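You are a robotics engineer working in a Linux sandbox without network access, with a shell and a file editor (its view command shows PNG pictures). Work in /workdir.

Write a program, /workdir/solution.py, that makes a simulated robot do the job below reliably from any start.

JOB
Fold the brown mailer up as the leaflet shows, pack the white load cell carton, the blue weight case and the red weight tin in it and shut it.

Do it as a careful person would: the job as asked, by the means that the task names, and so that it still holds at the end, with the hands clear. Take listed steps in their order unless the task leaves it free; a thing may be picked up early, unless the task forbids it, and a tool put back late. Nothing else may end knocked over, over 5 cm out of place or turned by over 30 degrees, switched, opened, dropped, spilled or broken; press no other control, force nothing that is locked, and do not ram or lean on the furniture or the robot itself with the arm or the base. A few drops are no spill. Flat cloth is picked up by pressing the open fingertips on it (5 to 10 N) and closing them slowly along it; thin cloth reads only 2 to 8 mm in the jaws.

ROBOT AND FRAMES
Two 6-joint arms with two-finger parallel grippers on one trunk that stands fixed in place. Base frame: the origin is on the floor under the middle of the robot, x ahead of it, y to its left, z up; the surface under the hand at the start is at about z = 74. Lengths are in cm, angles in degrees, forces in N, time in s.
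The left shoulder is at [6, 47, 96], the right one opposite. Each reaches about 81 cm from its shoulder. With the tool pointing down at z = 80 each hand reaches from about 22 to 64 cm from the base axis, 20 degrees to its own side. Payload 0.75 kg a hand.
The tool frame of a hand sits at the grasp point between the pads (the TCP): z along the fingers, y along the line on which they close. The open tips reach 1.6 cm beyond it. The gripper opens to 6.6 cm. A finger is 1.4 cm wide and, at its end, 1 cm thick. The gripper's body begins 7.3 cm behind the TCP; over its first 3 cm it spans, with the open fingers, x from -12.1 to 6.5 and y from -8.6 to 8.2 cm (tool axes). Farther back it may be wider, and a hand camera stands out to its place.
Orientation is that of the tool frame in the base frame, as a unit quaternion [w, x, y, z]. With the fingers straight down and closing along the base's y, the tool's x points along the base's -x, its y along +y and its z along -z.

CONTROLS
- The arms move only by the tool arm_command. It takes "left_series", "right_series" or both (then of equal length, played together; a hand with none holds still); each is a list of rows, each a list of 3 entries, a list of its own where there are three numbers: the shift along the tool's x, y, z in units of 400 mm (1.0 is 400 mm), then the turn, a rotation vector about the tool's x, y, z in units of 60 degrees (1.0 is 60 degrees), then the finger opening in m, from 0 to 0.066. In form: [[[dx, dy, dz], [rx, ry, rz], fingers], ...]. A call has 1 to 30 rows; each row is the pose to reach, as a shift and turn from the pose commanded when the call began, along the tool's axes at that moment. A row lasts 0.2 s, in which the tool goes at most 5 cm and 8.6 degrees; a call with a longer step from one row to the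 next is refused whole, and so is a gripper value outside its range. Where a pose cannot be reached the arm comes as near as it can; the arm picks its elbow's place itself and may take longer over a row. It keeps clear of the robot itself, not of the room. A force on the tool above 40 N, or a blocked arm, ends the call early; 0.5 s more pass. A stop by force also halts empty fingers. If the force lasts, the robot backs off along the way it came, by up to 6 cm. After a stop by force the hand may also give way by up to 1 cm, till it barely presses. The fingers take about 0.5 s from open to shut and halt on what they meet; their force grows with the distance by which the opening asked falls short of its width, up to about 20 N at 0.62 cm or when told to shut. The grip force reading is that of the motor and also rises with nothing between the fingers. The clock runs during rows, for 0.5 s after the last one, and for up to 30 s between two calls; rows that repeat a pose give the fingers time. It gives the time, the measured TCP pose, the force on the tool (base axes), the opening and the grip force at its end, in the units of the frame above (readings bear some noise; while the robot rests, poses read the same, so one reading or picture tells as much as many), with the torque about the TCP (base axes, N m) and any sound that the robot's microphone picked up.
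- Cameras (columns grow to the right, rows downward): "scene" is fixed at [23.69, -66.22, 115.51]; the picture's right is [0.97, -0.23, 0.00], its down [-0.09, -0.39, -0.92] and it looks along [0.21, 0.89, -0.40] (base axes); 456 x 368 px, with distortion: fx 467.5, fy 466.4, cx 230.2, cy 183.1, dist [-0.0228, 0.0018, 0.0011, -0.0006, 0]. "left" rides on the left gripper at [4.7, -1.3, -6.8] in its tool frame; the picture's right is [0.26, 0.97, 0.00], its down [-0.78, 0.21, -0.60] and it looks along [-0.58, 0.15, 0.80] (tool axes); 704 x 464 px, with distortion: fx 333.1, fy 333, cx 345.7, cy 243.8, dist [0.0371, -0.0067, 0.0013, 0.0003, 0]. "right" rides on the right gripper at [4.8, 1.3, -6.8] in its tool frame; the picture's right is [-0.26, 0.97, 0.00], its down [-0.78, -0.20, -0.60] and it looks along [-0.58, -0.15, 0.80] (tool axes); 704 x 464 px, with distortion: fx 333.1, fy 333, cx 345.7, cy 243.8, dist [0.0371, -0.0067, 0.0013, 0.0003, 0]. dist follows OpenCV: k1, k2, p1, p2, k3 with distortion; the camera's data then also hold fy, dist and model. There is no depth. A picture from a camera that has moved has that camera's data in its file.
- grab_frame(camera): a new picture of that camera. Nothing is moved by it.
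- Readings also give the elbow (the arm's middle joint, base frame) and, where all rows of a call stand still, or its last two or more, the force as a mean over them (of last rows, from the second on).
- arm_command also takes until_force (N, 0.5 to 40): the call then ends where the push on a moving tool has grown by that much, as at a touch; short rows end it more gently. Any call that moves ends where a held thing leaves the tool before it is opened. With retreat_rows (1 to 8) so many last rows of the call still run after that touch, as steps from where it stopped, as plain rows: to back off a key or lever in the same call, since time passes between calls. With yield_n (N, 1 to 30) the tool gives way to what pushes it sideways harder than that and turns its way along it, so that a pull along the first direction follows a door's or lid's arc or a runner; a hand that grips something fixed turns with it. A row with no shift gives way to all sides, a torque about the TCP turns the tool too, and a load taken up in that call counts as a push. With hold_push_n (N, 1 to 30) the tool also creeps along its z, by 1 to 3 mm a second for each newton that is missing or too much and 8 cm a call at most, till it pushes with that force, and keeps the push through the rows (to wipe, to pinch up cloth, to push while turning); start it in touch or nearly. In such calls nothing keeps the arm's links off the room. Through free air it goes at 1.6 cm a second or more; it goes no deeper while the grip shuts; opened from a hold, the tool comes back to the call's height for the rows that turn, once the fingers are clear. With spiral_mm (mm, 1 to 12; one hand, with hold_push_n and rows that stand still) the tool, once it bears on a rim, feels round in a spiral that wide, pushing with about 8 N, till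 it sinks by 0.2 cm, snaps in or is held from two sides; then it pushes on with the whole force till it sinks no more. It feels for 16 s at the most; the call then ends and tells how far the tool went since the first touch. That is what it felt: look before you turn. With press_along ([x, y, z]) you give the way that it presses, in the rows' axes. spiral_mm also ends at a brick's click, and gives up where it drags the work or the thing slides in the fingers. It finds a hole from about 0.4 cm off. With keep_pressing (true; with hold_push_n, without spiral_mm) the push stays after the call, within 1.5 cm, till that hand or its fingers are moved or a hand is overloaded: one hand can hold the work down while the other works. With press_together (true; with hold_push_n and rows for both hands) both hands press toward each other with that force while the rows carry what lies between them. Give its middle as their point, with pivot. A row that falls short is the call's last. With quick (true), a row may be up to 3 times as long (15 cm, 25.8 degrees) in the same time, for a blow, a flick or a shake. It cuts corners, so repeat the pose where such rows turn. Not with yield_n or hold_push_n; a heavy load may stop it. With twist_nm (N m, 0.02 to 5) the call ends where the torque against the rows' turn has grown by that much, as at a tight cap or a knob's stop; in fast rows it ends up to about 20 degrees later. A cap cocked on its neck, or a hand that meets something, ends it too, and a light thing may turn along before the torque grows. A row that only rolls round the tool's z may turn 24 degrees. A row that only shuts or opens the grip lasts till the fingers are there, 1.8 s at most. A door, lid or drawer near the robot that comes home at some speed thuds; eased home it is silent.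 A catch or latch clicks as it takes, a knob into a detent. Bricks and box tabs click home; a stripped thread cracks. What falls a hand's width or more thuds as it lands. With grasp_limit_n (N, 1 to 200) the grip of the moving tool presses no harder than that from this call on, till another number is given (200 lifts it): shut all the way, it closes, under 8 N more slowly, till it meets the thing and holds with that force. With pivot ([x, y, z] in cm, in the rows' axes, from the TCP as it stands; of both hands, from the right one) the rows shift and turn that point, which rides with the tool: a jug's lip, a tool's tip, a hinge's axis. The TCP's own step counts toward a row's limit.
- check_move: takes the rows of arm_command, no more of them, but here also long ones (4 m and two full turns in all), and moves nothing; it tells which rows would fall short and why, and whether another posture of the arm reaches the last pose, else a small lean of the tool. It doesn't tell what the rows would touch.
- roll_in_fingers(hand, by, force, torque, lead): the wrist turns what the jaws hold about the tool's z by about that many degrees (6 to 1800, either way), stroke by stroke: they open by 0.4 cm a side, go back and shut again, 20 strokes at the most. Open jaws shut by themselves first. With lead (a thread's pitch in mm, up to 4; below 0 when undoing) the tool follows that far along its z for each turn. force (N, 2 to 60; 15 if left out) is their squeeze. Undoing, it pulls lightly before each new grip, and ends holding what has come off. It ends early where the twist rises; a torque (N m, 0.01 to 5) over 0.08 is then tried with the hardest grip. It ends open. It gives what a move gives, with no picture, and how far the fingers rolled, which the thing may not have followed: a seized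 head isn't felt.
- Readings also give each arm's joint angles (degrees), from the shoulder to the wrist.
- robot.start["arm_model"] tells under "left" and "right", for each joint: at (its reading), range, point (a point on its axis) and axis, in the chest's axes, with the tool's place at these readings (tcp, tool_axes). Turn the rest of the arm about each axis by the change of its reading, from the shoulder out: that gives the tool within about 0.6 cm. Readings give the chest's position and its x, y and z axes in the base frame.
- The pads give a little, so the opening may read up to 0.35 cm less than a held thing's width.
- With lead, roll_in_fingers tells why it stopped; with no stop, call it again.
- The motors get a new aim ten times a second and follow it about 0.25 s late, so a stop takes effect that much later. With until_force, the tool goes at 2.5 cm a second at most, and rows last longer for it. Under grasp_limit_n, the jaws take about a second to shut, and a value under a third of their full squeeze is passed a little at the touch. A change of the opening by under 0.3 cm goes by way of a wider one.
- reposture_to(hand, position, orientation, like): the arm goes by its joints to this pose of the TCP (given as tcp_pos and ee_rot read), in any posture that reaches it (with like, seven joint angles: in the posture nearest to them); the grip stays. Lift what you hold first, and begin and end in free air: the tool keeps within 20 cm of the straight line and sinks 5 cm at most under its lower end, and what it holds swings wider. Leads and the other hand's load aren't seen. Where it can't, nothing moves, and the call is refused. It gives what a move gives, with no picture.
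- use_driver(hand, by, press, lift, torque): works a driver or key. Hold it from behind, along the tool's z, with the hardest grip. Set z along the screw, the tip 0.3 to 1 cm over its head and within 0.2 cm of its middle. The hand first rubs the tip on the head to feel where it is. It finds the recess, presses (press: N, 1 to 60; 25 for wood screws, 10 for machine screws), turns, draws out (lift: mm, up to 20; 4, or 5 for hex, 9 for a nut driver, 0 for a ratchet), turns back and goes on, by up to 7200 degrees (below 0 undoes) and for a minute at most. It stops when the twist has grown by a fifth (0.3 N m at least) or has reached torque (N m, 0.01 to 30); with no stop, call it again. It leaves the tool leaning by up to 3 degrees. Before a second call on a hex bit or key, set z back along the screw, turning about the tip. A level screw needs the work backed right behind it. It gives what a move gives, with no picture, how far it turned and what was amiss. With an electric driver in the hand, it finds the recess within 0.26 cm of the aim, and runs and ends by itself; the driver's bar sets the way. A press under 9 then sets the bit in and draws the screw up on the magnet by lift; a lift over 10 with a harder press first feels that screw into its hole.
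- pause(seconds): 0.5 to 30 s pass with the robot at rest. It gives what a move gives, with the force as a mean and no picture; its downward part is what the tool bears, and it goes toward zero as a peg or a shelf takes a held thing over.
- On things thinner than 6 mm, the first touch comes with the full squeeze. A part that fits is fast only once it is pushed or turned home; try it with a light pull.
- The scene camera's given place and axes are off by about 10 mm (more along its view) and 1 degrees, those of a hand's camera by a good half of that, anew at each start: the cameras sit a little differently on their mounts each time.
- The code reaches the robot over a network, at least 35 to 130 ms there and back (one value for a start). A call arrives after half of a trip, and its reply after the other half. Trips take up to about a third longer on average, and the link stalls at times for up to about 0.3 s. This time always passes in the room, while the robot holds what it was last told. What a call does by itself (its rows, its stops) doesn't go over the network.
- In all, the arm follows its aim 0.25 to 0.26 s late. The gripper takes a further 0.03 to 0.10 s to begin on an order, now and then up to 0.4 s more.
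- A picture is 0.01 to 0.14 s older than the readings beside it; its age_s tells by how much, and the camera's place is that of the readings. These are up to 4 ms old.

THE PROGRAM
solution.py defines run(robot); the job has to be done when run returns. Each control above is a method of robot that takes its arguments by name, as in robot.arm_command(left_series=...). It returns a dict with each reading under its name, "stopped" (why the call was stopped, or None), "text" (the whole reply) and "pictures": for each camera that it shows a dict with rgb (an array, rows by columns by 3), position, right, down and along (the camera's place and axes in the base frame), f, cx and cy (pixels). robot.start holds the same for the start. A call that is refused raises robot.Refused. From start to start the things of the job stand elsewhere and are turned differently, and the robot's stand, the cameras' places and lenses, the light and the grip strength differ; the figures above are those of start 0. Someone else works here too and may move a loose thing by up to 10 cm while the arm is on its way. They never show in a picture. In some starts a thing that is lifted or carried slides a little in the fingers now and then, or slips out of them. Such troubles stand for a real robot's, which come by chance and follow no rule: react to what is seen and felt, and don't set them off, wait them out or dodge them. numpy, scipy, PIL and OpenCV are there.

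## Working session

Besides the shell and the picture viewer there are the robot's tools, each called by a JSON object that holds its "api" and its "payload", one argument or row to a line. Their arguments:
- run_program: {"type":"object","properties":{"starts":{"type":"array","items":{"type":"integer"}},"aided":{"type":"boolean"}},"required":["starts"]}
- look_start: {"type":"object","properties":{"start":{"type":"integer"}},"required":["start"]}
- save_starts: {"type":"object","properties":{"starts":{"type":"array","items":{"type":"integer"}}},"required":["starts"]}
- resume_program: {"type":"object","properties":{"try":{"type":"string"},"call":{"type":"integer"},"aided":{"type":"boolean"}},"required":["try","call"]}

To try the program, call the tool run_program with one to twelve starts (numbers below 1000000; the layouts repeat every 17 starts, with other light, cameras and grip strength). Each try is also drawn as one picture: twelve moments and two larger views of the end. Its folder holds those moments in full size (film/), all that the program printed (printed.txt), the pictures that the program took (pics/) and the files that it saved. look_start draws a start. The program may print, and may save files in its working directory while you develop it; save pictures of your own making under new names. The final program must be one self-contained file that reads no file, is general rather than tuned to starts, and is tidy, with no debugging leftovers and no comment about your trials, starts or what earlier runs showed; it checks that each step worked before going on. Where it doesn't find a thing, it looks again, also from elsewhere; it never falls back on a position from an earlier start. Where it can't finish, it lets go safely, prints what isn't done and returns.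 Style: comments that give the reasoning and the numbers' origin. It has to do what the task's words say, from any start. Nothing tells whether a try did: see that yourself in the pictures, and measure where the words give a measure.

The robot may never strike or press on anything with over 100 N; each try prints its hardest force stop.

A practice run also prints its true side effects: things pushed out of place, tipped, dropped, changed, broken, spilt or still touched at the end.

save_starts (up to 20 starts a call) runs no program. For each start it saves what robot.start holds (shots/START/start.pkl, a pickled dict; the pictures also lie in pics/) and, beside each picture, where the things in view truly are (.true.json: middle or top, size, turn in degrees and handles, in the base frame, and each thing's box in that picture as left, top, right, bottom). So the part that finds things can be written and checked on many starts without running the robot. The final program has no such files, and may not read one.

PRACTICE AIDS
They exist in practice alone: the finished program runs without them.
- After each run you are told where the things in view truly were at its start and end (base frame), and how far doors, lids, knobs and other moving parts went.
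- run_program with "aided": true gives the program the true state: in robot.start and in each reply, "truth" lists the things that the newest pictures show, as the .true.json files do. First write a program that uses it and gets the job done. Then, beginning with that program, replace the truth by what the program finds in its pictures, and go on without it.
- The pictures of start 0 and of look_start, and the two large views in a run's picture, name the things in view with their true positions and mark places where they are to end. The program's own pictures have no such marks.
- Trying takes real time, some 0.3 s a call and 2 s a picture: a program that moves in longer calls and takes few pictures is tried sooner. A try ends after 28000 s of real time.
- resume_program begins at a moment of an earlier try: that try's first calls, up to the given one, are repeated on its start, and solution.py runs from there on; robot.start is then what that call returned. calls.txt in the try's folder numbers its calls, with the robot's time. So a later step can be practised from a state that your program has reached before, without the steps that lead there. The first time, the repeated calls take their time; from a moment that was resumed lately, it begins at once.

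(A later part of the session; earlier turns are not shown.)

```bash
cd /workdir; cat dev/steps.py; cat dev/exp2.py
```

```text
def swing(b,h,Tof,H,axis,Pof,angles,width,g=None,K=None,set0=0,fmax=14,every=3,extra=None,press=0):
    "Tof(a): tip pose, Pof(a): contact point, both in M; hinge point H, axis"
    g=b.grip[h] if g is None else g; Rm=b.M0[:3,:3]; more=0; a0=angles[0]
    def row(a):
        T=b.M0@Tof(a); P=Pof(a); t=np.cross(axis,P-H); r=np.linalg.norm(t); t=Rm@t/r; P=apply(b.M0,P)
        el=np.clip(a-set0,0,10.5+0.445*(a-10.5)); f=np.clip(0.025*width*el/r+more,-2,fmax); F=t*f+(Rm@extra(a) if extra else 0)
        return T,g,np.r_[F,np.cross(P-T[:3,3],F)],P,t,r,f
    for i,a1 in enumerate(angles[1:]):
        n=max(2,int(abs(a1-a0)/4+.99),int(gap(Tof(a0),Tof(a1))[0]/0.8+.99))
        b.both(h,[row(a)[:3] for a in np.linspace(a0,a1,n+1)[1:]]); a0=a1
        T,_,_,P,t,r,f=row(a1); lag=(P-apply(b.tip(h)@inv(T),P))@t; more+=1.5*lag
        if K and (i%every==every-1 or i==len(angles)-2): b.say(f'{a1:.0f} f{f:.1f} lag{lag:.1f}',h,K)

Z=V(0,0,1)
def cs(a): return math.cos(math.radians(a)),math.sin(math.radians(a))
def catch(b,h,T0,n,pre,K):
    "bring the fingertip against the edge at table level; n outward (world)"
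    out=lambda u,z: shift(*(n*u+Z*z))@T0; dep=lambda: (T0[:3,3]-b.tip(h)[:3,3])@n
    b.move(h,out(0.7,4),g=0); b.move(h,out(0.7,0.7),hold=1)
    b.move(h,out(0.7,0),step=0.3,hold=1,learn=False,F=V(0,0,-2)); z0=b.tip(h)[2,3]-T0[2,3]; d0=dep(); log=[d0]
    for f in (pre,pre+1.5,pre+3,pre+4.5):
        b.move(h,out(-0.1,z0),step=0.4,hold=2,learn=False,F=-f*n-2*Z); d=dep(); log.append(d)
        if d>0.1 or (d>-0.3 and d-d0<0.08): break
        d0=d
    print('   catch z0 %.2f z %.2f'%(z0,b.tip(h)[2,3]-T0[2,3]),np.round(log,2))
    b.play({h:[(out(-0.1,z0+0.12*s),0,-(f+(pre-f)*s)*n-2*(1-s)*Z) for s in np.linspace(0,1,10)]},learn=False); b.say('caught',h,K)
def flap(b,h,hinge,az,r,width,yaw,K,to=150,pre=3.0,leans=([15,60,150],[0,25,35]),thick=0.9):
    n=V(*cs(az),0); H=V(*hinge,CARD/2); axis=np.cross(n,Z); Rm=b.M0[:3,:3]
    def geo(a):
        c,s=cs(a); u=n*c+Z*s; m=n*s-Z*c; l=np.interp(a,*leans); d=np.interp(a,[0,30,45,65,85],[0,.1,.3,.9,1.3]); c,s=cs(l); w=n*s+Z*c; o=n*c-Z*s
        P=H+m*CARD/2+u*(r if a+l<90 else r-d); C=P-w*d if a+l<90 else P
        return pose(C+o*thick,tool(yaw,l,az)),P,u
    catch(b,h,b.M0@geo(0)[0],Rm@n,pre,K)
    swing(b,h,lambda a:geo(a)[0],H,axis,lambda a:geo(a)[1],[1.5]+list(range(10,to,10))+[to,to],width,K=K,every=2,extra=lambda a:-geo(a)[2]*np.interp(a,[45,70],[pre,0]))
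    return geo

def ear(b,h,name,R,K,to=148,rho=3.7,z=1.6):
    wall='front' if name[1]=='f' else 'back'; F=frames({wall:b.ang[wall]})[wall]; _,H,axis,_=PANELS[name]; sx=-1 if wall=='front' else 1; sy=1 if name[0]=='L' else -1
    H=apply(F,H+V(sx*(5.65+z),0,0)); axis=F[:3,:3]@axis; u0=V(0,sy,0); low=min((R@V(x,y,0))[2] for x in(-.7,.7) for y in(-.9,.9))
    P=lambda a: H+rot(axis*math.radians(a))@u0*rho
    def T(a):
        m=-np.cross(axis,P(a)-H)/rho; t=max(-(R@V(x*w,y*v,-d))@m for d,w,v in((0,.7,.9),(2,1.3,1)) for x in(-1,1) for y in(-1,1))
        return pose(P(a)+m*(t+CARD/2),R)
    a0=b.ang.get(name,0); A=b.M0@T(a0-15); b.fly(h,shift(0,5*sy,3)@A,g=0,z=84,via=(0,22*sy)); b.move(h,A,step=1.5)
    swing(b,h,T,H,axis,P,[a0-15]+list(range(15,to,20))+[to,to],5.3,K=K,every=3)
    b.wait(20); b.say('held',h,K); b.both(h,[(b.M0@T(a),0,None) for a in range(to-6,75,-6)]); b.move(h,shift(0,2*sy,8)@b.aim[h],step=1.5); b.say('free',h,K)

GW=pose([18,9.6,.15],rz(-10)@tool(0,90,90))
def back_wall(b):
    h='left'; K='lid back'
    A=np.array([(0,0,48),(20,0,35),(40,0,20),(60,0,10),(100,-5,0),(115,-17,0),(130,-40,0),(155,-88,0)])
    ang=lambda a:dict(back=a,lid=np.interp(a,A[:,0],A[:,1]),Lwing=np.interp(a,A[:,0],A[:,2]))
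    Tof=lambda a: frames(ang(a))['Lwing']@GW; Pof=lambda a: spot(ang(a),'back',11.42,5)
    swing(b,h,Tof,V(5.65,0,.15),V(0,-1,0),Pof,list(range(0,151,10))+[155,155],17,K=K,every=4)
    b.wait(20); b.say('held',h,K); L=frames(dict(back=86,lid=-48,Lwing=8))['Lwing']@GW
    b.move(h,*[b.M0@frames(dict(back=155-69*s,lid=-88+40*s,Lwing=8*s))['Lwing']@GW for s in(.25,.5,.75,1)],step=0.7); b.up('right',5)
    b.move(h,pose([42.3,8,74],np.eye(3))@L,step=0.7,hold=1)
    b.move(h,b.aim[h],g=3,hold=3); b.move(h,b.aim[h]@shift(0,0,-6),step=1); b.shot('scene'); b.sync(); print(b.M0[:2,3]); b.say('free',h,K)
def front_wall(b):
    h='left'; K='front'
    b.hold('right',(2,-10),tool(68,33,-78),f=16); b.sync()
    b.fly(h,b.W(h,(-13,-3,8),tool(-90)),via=(-8,18),z=86,g=0)
    geo=flap(b,h,(-5.65,-6),180,5.7,17,-90,K,to=148)
    b.wait(20); b.say('held',h,K)
    b.both(h,[(b.M0@geo(a)[0],0,None) for a in range(140,70,-5)]); b.move(h,shift(-1,0,6)@b.aim[h]); b.shot('scene'); b.sync(); b.say('free',h,K)
def ears(b,n):
    h,o=('left','right') if n=='L' else ('right','left'); s=SIDE[h]
    b.up(h,5); b.fly(h,b.W(h,(-6,s*20,12),tool(-170*s,30,90*s)),z=86)
    b.up(o,6); b.hold(o,(-.8,-4.5) if s>0 else (-.5,3),tool(170,18,-95) if s>0 else tool(-150,22,92),f=16); b.sync()
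    ear(b,h,n+'fear',tool(-185,30,80) if s>0 else tool(170,30,-78),n+'fear front'); b.sync()
    ear(b,h,n+'bear',tool(-170,38,115) if s>0 else tool(140,33,-115),n+'bear back'); b.sync()

def moment(a): return 25*min(1,a/12)*(1+a/300)
def side(b,n,lean0=0,yaw=0,X=0,start=0,end=270):
    h='left' if n=='L' else 'right'; s=SIDE[h]; az=90*s; Rm=b.M0[:3,:3]; K=' '.join(n+k for k in('outer','top','inner')); k=0.3
    TT=[0,50,141,270]
    def geo(t):
        a1=np.interp(t,TT,[0,0,91,91]); a2=(t-a1)*np.interp(t,[200,270],[.53,.5]); a3=t-a1-a2
        e=lambda a:V(0,s*cs(a)[0],cs(a)[1]); O=V(X,8.82*s,.15); H=O+5.83*e(a1)+.65*e(a1+a2); u=e(t); m=e(t-90)
        l=np.interp(t,[8,35,70,120,170,250,270],[0,40,40,20,lean0,lean0,0]); R=tool(yaw,l,az); w=e(90-l); o=e(-l)
        d=np.interp(t,[0,20,30,50,215,270],[0,.1,.3,2.8,2.8,1.0]); edge=t+l<90
        P=H+m*.15+u*(5.48 if edge else 5.48-d); C=P-w*d if edge else P
        C=C+o*np.interp(t+l,[160,200],[.9,0])
        g=np.interp(t,[105,165],[0,5.0])
        if t>165: g=np.clip((8.97+np.interp(t,[180,215],[.6,0])-s*C[1]),0,5.0)
        r=(P-H)@u; N=k*moment(a3)/r; arm=P-O; cr=lambda F:s*(arm[1]*F[2]-arm[2]*F[1])
        fr=np.clip((k*moment(a1)*1.2-cr(-m*N))/max(cr(u),1),0,N)*(60<t<200)
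        F=-m*N+u*fr-u*np.interp(t,[35,55],[3,0]) if t<215 else -Z*N*abs(m[2])
        return b.M0@pose(C+o*g/2,R),g,Rm@F,apply(b.M0,P),(a1,a2,a3)
    if not start: b.fly(h,shift(0,s*1,5)@geo(0)[0],z=86,g=0); catch(b,h,geo(0)[0],Rm@V(0,s,0),3,K)
    more=np.zeros(3); t0=start or 1.5
    for i,t1 in enumerate(list(range(start+10,end+1,10))):
        rows=[]
        for t in np.linspace(t0,t1,6 if t1<55 else 4)[1:]:
            T,g,F,P,a=geo(t); F=F+more; rows.append((T,g,np.r_[F,np.cross(P-T[:3,3],F)]))
        b.both(h,rows); t0=t1; err=(T-b.tip(h))[:3,3]; more=np.clip(more+1.0*err*V(1,t1>55,0),-3,3)
        if t1 in(30,50,70,100,140,180,220,250): b.shot('scene') if i==2 else 0; b.say(f'{t1} {np.round(a).astype(int)} {more[1]:.1f}',h,K)
    return T

def latch(b,n,lean0=0):
    h='left' if n=='L' else 'right'; s=SIDE[h]; K=' '.join(n+k for k in('outer','top','inner')); R=tool(0,0,0)
    for g,z in ((2.0,1.3),(1.5,1.0),(1.0,.9),(.7,.9),(1.1,.9),(2.4,1.2)):
        T=b.M0@pose([0,s*(8.97-g/2 if 1<g<2.2 else 8.5),z],R)
        for _ in range(2):
            if b.both(h,[(T,g,V(0,0,-3))]*4): break
        b.say(f'{g} {b.last[h+"_gripper_force"]}',h,K)
    b.up(h,7); R=tool(0,lean0,90*s)
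    b.go(h,(0,8.4*s,8),R,g=0,hold=2); b.go(h,(0,8.4*s,6.6),R,step=.5,hold=1)
    for f in (10,18): b.go(h,(0,8.4*s,6.1),R,F=V(0,0,-f),hold=4,learn=False); b.say(f'{f}',h,K)
    b.up(h,3)
def pinch(b,h,f=8):
    s=SIDE[h]; R=tool(0,0,0); b.go(h,(0,8.5*s,8.5),R,g=3,hold=1); b.go(h,(0,8.5*s,2.5),R,step=1.2,hold=1); b.go(h,(0,8.5*s,2.5),R,g=0,hold=3)
    b.held=(h,b.aim[h],f,b.tip(h)[:3,3]); b.say('pinch',h,'')

ITEMS={'W':('white load cell carton',8.8,3.4),'B':('blue weight case',5.6,4.4),'R':('red weight tin',4.4,4.4)}
def grip_pose(p,yaw,lean,tilt=0,z=0.25):
    R=rz(yaw)@rx(tilt)@tool(0,lean,180); low=min((R@V(x,y,0))[2] for x in(-.7,.7) for y in(-.9,.9))
    return pose(V(*p[:2],74+.85)+R[:,2]*(0.85-z+low)/-R[2,2],R)
def pick(b,h,k,across_long=False):
    name,L,Wd=ITEMS[k]; t=b.things[name]; p=V(*t['centre']); best=None
    for yaw in (range(-180,180,15) if k=='R' else [t['yaw']+(90 if across_long else 0)+d for d in(0,180)]):
        for lean in (15,22,30,38):
            T=grip_pose(p,yaw,lean); m=min(margin(h,T),margin(h,shift(0,0,8)@T),12)-lean/5-abs(chain(h,T)[0][5])/100
            if best is None or m>best[0]: best=(m,T,yaw,lean)
    m,T,yaw,lean=best; print('pick',k,round(m),yaw,lean)
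    b.fly(h,shift(0,0,5)@T,g=6.6,z=84); b.move(h,shift(0,0,2.2)@T,hold=1); b.move(h,T,step=1,hold=1); b.move(h,T,g=0,hold=3); b.say('grip',h,'')
    b.up(h,3); return lean
def put(b,h,k,p,yaw,lean,w,floor=0,z=83):
    T=shift(0,0,floor)@grip_pose(p,yaw,lean); b.fly(h,shift(0,0,7.5 if floor else 3)@T,z=z); b.move(h,b.aim[h],hold=1)
    b.move(h,shift(0,0,.6)@T,step=1.2,hold=1); b.move(h,T,step=.3,hold=1,learn=False); b.say('down',h,'')
    b.move(h,T,g=w+.6,hold=3,learn=False); b.up(h,8 if floor else 4)
def drag(b,h,p,yaw=0):
    G=inv(b.M0)@b.aim[h]; b.move(h,pose([*p,74],rz(yaw))@G,step=1,hold=1); b.move(h,b.aim[h],g=2.5,hold=2); b.up(h,8); b.shot('scene'); b.sync(); print('box',b.M0[:2,3],b.things['brown mailer']['yaw']+90)

def crease(b,h,name,G,keys,K):
    "pinch panel at G (flat frame), carry it through keyframes (dicts of angles), let go"
    A=dict(b.ang); Tof=lambda k: b.M0@frames({**A,**k})[name]@G
    T=Tof({}); b.fly(h,T@shift(0,0,-4),g=3.5,z=96); b.move(h,T@shift(0,0,-1),step=1.2); b.move(h,T,hold=1); b.say('at',h,K)
    b.move(h,T,g=0,hold=3); b.say('pinched',h,K); k0={q:A[q] for q in keys[0]}
    for k in keys:
        b.move(h,*[Tof({q:k0[q]+(k[q]-k0[q])*s for q in k}) for s in np.linspace(0,1,12)[1:]],step=1,hold=1); k0=k; b.say(str(list(k.values())),h,K)
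        if k.get('tuck',0)>150 or (k.get('Lwing',0)+k.get('Rwing',0))>115: b.wait(25)
    b.move(h,b.aim[h],g=3,hold=3); b.move(h,b.aim[h]@shift(0,0,-6),step=1.2); b.shot('scene'); b.say('free',h,K); b.sync()
def support(R,m,g=0): return max(-(R@V(x*w,y*(v+g/2),-d))@m for d,w,v in((0,.7,.9),(2,1.3,1)) for x in(-1,1) for y in(-1,1))
def wings_in(b,end=68,lean=40,sd=2.3):
    K='back lid Lwing Rwing tuck'; A=dict(b.ang); l0=A['lid']
    def row(h,a,l,x,F=0):
        s=SIDE[h]; n='L' if s>0 else 'R'; Fr=frames({**A,'lid':l,n+'wing':a})[n+'wing']; R=tool(0,lean,90*s); m=-Fr[:3,2]
        return b.M0@pose(apply(Fr,V(x,s*(7.7+sd),0))+m*support(R,m),R),0,-F*b.M0[:3,:3]@m
    for h in HANDS:
        T=row(h,30,l0,20.2)[0]; b.fly(h,shift(1,2*SIDE[h],3)@T,g=0,z=96); b.move(h,T)
    def run(k0,k1,n):
        b.play({h:[row(h,*(V(*k0)+(V(*k1)-V(*k0))*s)) for s in np.linspace(0,1,n+1)[1:]] for h in HANDS},learn=False); b.say(str(k1[:2]),'left',K); print('      ',b.at('right')[:3,3].round(1))
    ks=[(30,l0,20.2,0),(70,l0,20.2,2),(97,l0,19.9,3),(97,10,19.4,3),(97,25,19.2,3),(97,40,19.2,3),(97,55,19.2,3),(95,end,19.2,3)]
    for k0,k1 in zip(ks,ks[1:]): run(k0,k1,6)
    b.shot('scene')
    b.play({h:b.path(h,[shift(0,3*SIDE[h],.5)@b.aim[h],shift(0,9*SIDE[h],6)@b.aim[h]],step=1) for h in HANDS}); b.shot('scene'); b.say('free','left',K); b.sync()

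def tuck_in(b,h='right',r=3.1,a1=104,yaw=90):
    K='front back lid Lwing Rwing tuck'; A=dict(b.ang); l0=A['lid']; a0=A['tuck']; y=SIDE[h]*2
    def row(l,a,more=0):
        Fr=frames({**A,'lid':l,'tuck':a}); P=apply(Fr['lid'],V(22.35-r,y,0)); Q=apply(Fr['tuck'],V(22.35+r,y,0))
        c=unit(Q-P); z=np.cross(c,V(0,1,0)); z*=-np.sign(z[2]); c=c*np.sign(yaw)
        return b.M0@pose((P+Q)/2-z*more,np.c_[np.cross(c,z),c,z]),min(6.6,np.linalg.norm(Q-P)+more),None
    T=row(l0,a0,4)[0]; print(chain(h,T)[0]); b.fly(h,T,g=6.6,z=96); b.move(h,row(l0,a0,1)[0],step=1,hold=1)
    def run(k0,k1,n):
        b.play({h:[row(*(V(*k0)+(V(*k1)-V(*k0))*s)) for s in np.linspace(0,1,n+1)[1:]]}); b.say(str(k1[:2]),h,K)
    l1=max(l0+4,60)
    ks=[(l0,a0,1),(l1,a0,0),(l1,75,0),(l1,a1,0),(68,a1,0),(74,a1,0),(80,a1-3,0)]
    for k0,k1 in zip(ks,ks[1:]): run(k0,k1,8)
    b.shot('scene'); b.move(h,b.aim[h],g=b.grip[h]+1.2,hold=3); b.up(h,4); b.say('free',h,K); b.sync()
    R=b.M0[:3,:3].T@b.aim[h][:3,:3]; b.move(h,b.aim[h],g=0,hold=2); R=tool(yaw,10,180)
    b.go(h,(-2.5,0,11),R)
    for z,f in((8,2),(7,3),(6.3,4),(6.2,8)): b.go(h,(-2.8,0,z),R,F=V(0,0,-f),step=.4,hold=2,learn=False); b.say(f'press{f}',h,K)
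    b.wait(20); b.up(h,6); b.shot('scene'); b.say('free',h,K); b.wait(30); b.say('later',h,K)
def straddle(P,Q,e,out,beta,ysign):
    "jaws on P and Q across a crease along e; out: roughly the outward bisector; beta: tilt toward e"
    c=unit(Q-P); c=c*np.sign(c@ysign); m=unit(np.cross(c,e)); m=m*np.sign(m@out); cb,sb=cs(beta); z=-(m*cb+e*sb)
    return pose((P+Q)/2+m*.7*abs(sb),np.c_[np.cross(c,z),c,z]),np.linalg.norm(Q-P)
def wing_grip(A,h,a,l,x=19,sd=2.5):
    s=SIDE[h]; n='L' if s>0 else 'R'; Fr=frames({**A,'lid':l,n+'wing':a}); L=Fr['lid']
    return straddle(apply(Fr[n+'wing'],V(x,s*(7.7+sd),0)),apply(L,V(x,s*(7.7-sd),0)),L[:3,0],-L[:3,2],np.interp(l,[0,65],[65,15]),V(0,1,0))
def tuck_grip(A,l,a,y=-3,r=3.0,beta=25):
    Fr=frames({**A,'lid':l,'tuck':a}); L=Fr['lid']
    return straddle(apply(L,V(22.35-r,y,0)),apply(Fr['tuck'],V(22.35+r,y,0)),V(0,-1,0),-L[:3,2],beta,V(-1,0,0))
def shut(b):
    K='front back lid Lwing Rwing tuck'; A=dict(b.ang); l0=A['lid']
    def row(T,g,back=0): return b.M0@T@shift(0,0,-back),min(6.6,g+back),None
    def run(fs,k0,k1,n):
        b.play({h:[f(*(V(*k0)+(V(*k1)-V(*k0))*s)) for s in np.linspace(0,1,n+1)[1:]] for h,f in fs.items()}); b.say(str(k1[:2]),list(fs)[0],K)
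    def wing(h,d,l):
        T,g=wing_grip(A,h,98,l); return row(shift(*(V(0,SIDE[h]*d,0)-frames({**A,'lid':l})['lid'][:3,2]*d/4))@T,g)
    fs={h:(lambda d,l,h=h:wing(h,d,l)) for h in HANDS}
    for h in HANDS: b.fly(h,fs[h](5,l0+4)[0],g=3.5,z=96)
    ks=[(5,l0+4),(2,l0+4),(0,l0+4),(0,20),(0,42),(0,63)]
    for k0,k1 in zip(ks,ks[1:]): run(fs,k0,k1,7)
    h='right'; b.move(h,b.aim[h],g=b.grip[h]+1,hold=2); b.move(h,b.aim[h]@shift(0,0,-5),step=1); b.shot('scene'); b.sync(); b.say('one hand',h,K); b.ckpt('half'); tuck2(b)
def tuck2(b):
    K='front back lid Lwing Rwing tuck'; A=dict(b.ang); h='right'; l0=A['lid']; a0=A['tuck']
    def row(T,g,back=0): return b.M0@T@shift(0,0,-back),min(6.6,g+back),None
    def run(fs,k0,k1,n):
        b.play({h:[f(*(V(*k0)+(V(*k1)-V(*k0))*s)) for s in np.linspace(0,1,n+1)[1:]] for h,f in fs.items()}); b.say(str(k1[:2]),list(fs)[0],K)
    fs={h:lambda l,a,back=0:row(*tuck_grip(A,l,a),back)}
    b.fly(h,fs[h](l0,a0,5)[0],g=6.6,z=90,via=(0,-14))
    ks=[(l0,a0,5),(l0,a0,.5),(l0+2,75,0),(l0+2,104,0)]
    for k0,k1 in zip(ks,ks[1:]): run(fs,k0,k1,7)
    o='left'; b.move(o,b.aim[o],g=b.grip[o]+1,hold=2); b.move(o,b.aim[o]@shift(0,0,-6),step=1); b.shot('scene')
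    ks=[(l0+2,104,0),(72,104,0),(80,100,0)]
    for k0,k1 in zip(ks,ks[1:]): run(fs,k0,k1,7)
    R=tool(0,30,90); b.fly(o,b.W(o,(-1.5,4.5,11),R),g=0,z=84); b.go(o,(-1.5,4.5,8.4),R,step=.5,hold=1); b.say('finger',o,K)
    b.move(h,b.aim[h],g=b.grip[h]+1.2,hold=3); b.move(h,b.aim[h]@shift(0,0,-8),step=1); b.shot('scene')
    for z,f in((7.5,2),(6.8,3),(6.5,4),(6.4,9)): b.go(o,(-2,4.5,z),R,F=V(0,0,-f),step=.4,hold=2,learn=False); b.say(f'press{f}',o,K)
    b.ckpt('pressed'); b.up(o,6); b.shot('scene'); b.say('free',o,K); b.wait(30); b.say('later',o,K)

def pack(b,k,p,yaw,w):
    h='right'; lean=pick(b,h,k); T=shift(0,0,.3)@b.M0@shift(0,0,-74)@grip_pose(p,yaw,15); A=b.aim[h]; B=shift(0,-18-p[1],2.5)@T
    b.move(h,*wrist_way(h,A,B,10)); b.move(h,shift(0,0,5.2)@B,shift(0,0,7.7)@T,hold=1); b.move(h,shift(0,0,.6)@T,step=1.2,hold=1); b.move(h,T,step=.3,hold=1,learn=False); b.say('down',h,'')
    b.move(h,T,g=w+.6,hold=3,learn=False); b.up(h,8); b.move(h,shift(0,0,5.2)@B); b.shot('scene'); b.sync()
def shut2(b):
    K='front back lid Lwing Rwing tuck'; A=dict(b.ang); l0=A['lid']
    def run(fs,k0,k1,n):
        b.play({h:[f(*(V(*k0)+(V(*k1)-V(*k0))*s)) for s in np.linspace(0,1,n+1)[1:]] for h,f in fs.items()}); b.say(str(k1[:2]),list(fs)[0],K)
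    def wing(h,d,l):
        T,g=wing_grip(A,h,98,l); return b.M0@shift(*(V(0,SIDE[h]*d,0)-frames({**A,'lid':l})['lid'][:3,2]*d/6))@T,g,None
    fs={h:(lambda d,l,h=h:wing(h,d,l)) for h in HANDS}
    for h in HANDS: b.fly(h,fs[h](4,l0)[0],g=3.5,z=96)
    ks=[(4,l0),(1.5,l0),(0,l0+2),(0,22),(0,42),(0,63)]
    for k0,k1 in zip(ks,ks[1:]): run(fs,k0,k1,7)
    h,o='right','left'; b.move(h,b.aim[h],g=b.grip[h]+1,hold=2); b.move(h,b.aim[h]@shift(0,0,-5),step=1); b.shot('scene'); b.sync(); b.say('one hand',h,K); b.ckpt('half')
    R=tool(0,30,-90); P=lambda l,d=0: apply(frames({**A,'lid':l})['lid'],V(19.5,-3,-d))+Z*.6
    b.move(h,b.W(h,P(63,3),R),g=0); b.move(h,b.W(h,P(66),R),step=.4,hold=1); b.say('finger',h,K)
    b.move(o,b.aim[o],g=b.grip[o]+1,hold=2); b.move(o,b.aim[o]@shift(0,0,-6),step=1); b.shot('scene')
    for l,f in((72,1),(80,2),(88,3),(94,4),(96,9)): b.go(h,P(l),R,F=V(0,0,-f),step=.3,hold=2,learn=False); b.say(f'press{l}',h,K)
    b.ckpt('pressed'); b.up(h,6); b.shot('scene'); b.say('free',h,K); b.wait(30); b.say('later',h,K)
def jway(h,*Ts):
    out=[]
    for A,B in zip(Ts,Ts[1:]):
        qa,qb=chain(h,A)[0],chain(h,B)[0]; out+=[forward(h,qa+(qb-qa)*s) for s in np.linspace(0,1,12)[1:]]
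    return out
def fly(b,h,B,via=None,z=90,g=None):
    A=b.aim[h]; s=SIDE[h]; out=lambda T,y,zz: shift(0,s*max(0,y-s*(T[1,3]-b.M0[1,3])),max(0,zz-T[2,3]))@T
    A1=out(A,19,86); B1=out(B,19,86)
    b.move(h,shift(0,0,A1[2,3]-A[2,3])@A,A1,*jway(h,A1,B1),B,g=g)
Exp.fly=fly
import pickle,base64
np.set_printoptions(suppress=True,linewidth=170,precision=2)
CAL={'left':([0.48,-0.1,-0.64-0.25,-1.23,2.44,-0.71],[-0.21,0.14,-0.29,0.53,-0.11,-0.08-0.2]),'right':([0.54,0.63,-0.71-0.12,-1.22,-1.33,1.99],[0.46,-0.11,-0.46,-0.54,0.17,0.27])}
NAMES={'front wall':'front','back wall':'back','lid':'lid','tuck flap':'tuck'}
for _n,_s in(('L','left'),('R','right')):
    NAMES.update({_s+' '+a:_n+b for a,b in(('front ear','fear'),('back ear','bear'),('outer wall','outer'),('wall top','top'),('inner wall','inner'),('lid wing','wing'))})
def nat(lean,towards,spin=0): return tool(towards+180+spin,lean,towards)
class Count:
    def __init__(s,r,n): s.r=r; s.n=n; s.start=r.start
    def __getattr__(s,k):
        def f(**kw): s.n+=1; return getattr(s.r,k)(**kw)
        return f
class Exp(Bot):
    def __init__(s,robot):
        st=pickle.loads(base64.b64decode(STATE)) if STATE else {}
        super().__init__(Count(robot,st.pop('n',0))); s.M=np.eye(4); s.tilt=0; s.ang={}; s.things={}; s.log=[]; s.held=None
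        for h in HANDS:
            dq,bb=CAL[h]; s.arm[h].off=V(*dq); s.arm[h].base=shift(35,0,74)@twist(np.r_[np.radians(bb[:3]),bb[3:]])@shift(-35,0,-74); s.aim[h]=s.tip(h)
        for h,d in st.pop('arms',{}).items(): s.arm[h].__dict__.update(d)
        s.upd(robot.start); s.M0=s.M.copy(); s.__dict__.update(st)
    def ckpt(s,name):
        s.upd(s.last)
        pickle.dump(dict(n=s.r.n,cmd=s.cmd,aim=s.aim,grip=s.grip,M0=s.M0,ang=s.ang,things=s.things,held=s.held,arms={h:s.arm[h].__dict__ for h in HANDS}),open(f'ck_{name}.pkl','wb')); print('CKPT',name,s.r.n)
    def upd(s,r):
        for t in r.get('truth') or []:
            s.things[t['name']]=t
            if t['name']=='brown mailer': s.M=pose([*t['centre'][:2],74],rz(t['yaw']+90)); s.tilt=t['tilt']
            elif 'now' in t and t['name'][13:] in NAMES: s.ang[NAMES[t['name'][13:]]]=t['now']
        s.seen={NAMES.get(t['name'][13:]) for t in r.get('truth') or []}
    def sync(s): s.upd(s.last); s.M0=s.M.copy()
    def at(s,h): return inv(s.M0)@s.tip(h)
    def say(s,label,h,keys=None):
        r=s.last; s.upd(r); D=inv(s.M0)@s.M
        print(f"{r['time_s']:4.0f} {label:7s}",h[0],s.at(h)[:3,3].round(1),'e',(s.M0[:3,:3].T@(s.tip(h)-s.aim[h])[:3,3]).round(1),'F',np.round(r[h+'_force']).astype(int),'g',round(r[h+'_gripper_width'],1),'M',D[:2,3].round(1),round(math.degrees(math.atan2(D[1,0],D[0,0]))),s.tilt,' '.join(f"{k}{'=' if k in s.seen else '~'}{v:.0f}" for k,v in s.ang.items() if (abs(v)>1 if keys is None else k in keys.split())))
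    def shot(s,c):
        r=s.r.grab_frame(camera=c); s.log.append((c,r['pictures'][c],{k:v for k,v in s.last.items() if k!='pictures'},r.get('truth')))
        s.last['truth']=r.get('truth'); s.upd(r)
    def wait(s,t):
        while t>0: s.last=s.r.pause(seconds=min(30,t)); t-=30
    def W(s,h,p,R):
        T=s.M0@pose(p,R); X=s.arm[h].motor(T)
        if margin(h,X)<0: print('   margin',h,p,chain(h,X)[0],chain(h,X)[3])
        return T
    def go(s,h,p,R,**kw): return s.move(h,s.W(h,p,R),**kw)
    def via(s,h,pts,**kw): return s.move(h,*[s.W(h,p,R) for p,R in pts],**kw)
    def settle(s,h,tol=0.12):
        for _ in range(3):
            if gap(s.tip(h),s.aim[h])[0]<tol: break
            s.move(h,s.aim[h],hold=1)
    def hold(s,h,p,R,f=12,g=0,z=0.3,via=None):
        low=min((R@V(x,y,0))[2] for x in(-.7,.7) for y in(-.9-g/2,.9+g/2))
        s.fly(h,s.W(h,[*p,z-low+5],R),g=g,z=84,via=via); s.go(h,[*p,z-low+0.8],R,hold=1)
        s.go(h,[*p,z-low],R,step=0.3,hold=2,F=V(0,0,-f),learn=False); s.say('hold',h,''); s.held=(h,s.aim[h],f,s.tip(h)[:3,3])
    def fly(s,h,B,via=None,z=90,g=None):
        "rise, turn by the joints (over via, in M), come down to B"
        A=s.aim[h]; A=shift(0,0,max(0,z-A[2,3]))@A; B1=shift(0,0,max(0,z-B[2,3]))@B; W=wrist_way(h,A,B1,12)
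        if via is not None:
            m=apply(s.M0,V(*via,0))[:2]-(A[:2,3]+B1[:2,3])/2; W=[shift(*(m*math.sin(math.pi*(i+1)/12)),0)@T for i,T in enumerate(W)]
        s.move(h,A,*W,B,g=g)
    def both(s,h,rows):
        ser={h:rows}
        if s.held:
            o,T,f,p=s.held; ser[o]=[(T,s.grip[o],V(0,0,-f)-(0 if F is None else F[:3]*V(1,1,0))) for _,_,F in rows]
        ok=s.play(ser,learn=False)
        if s.held:
            q=s.tip(o)[:3,3]; s.M0=shift(*((q-p)*V(1,1,0)))@s.M0; s.held=(o,T,f,q)
        return ok
    def up(s,h,d=6,**kw):
        if s.held and s.held[0]==h: s.held=None
        s.move(h,shift(0,0,d)@s.aim[h],step=1.5,**kw)
    def save(s): pickle.dump(s.log,open('log.pkl','wb'))
```

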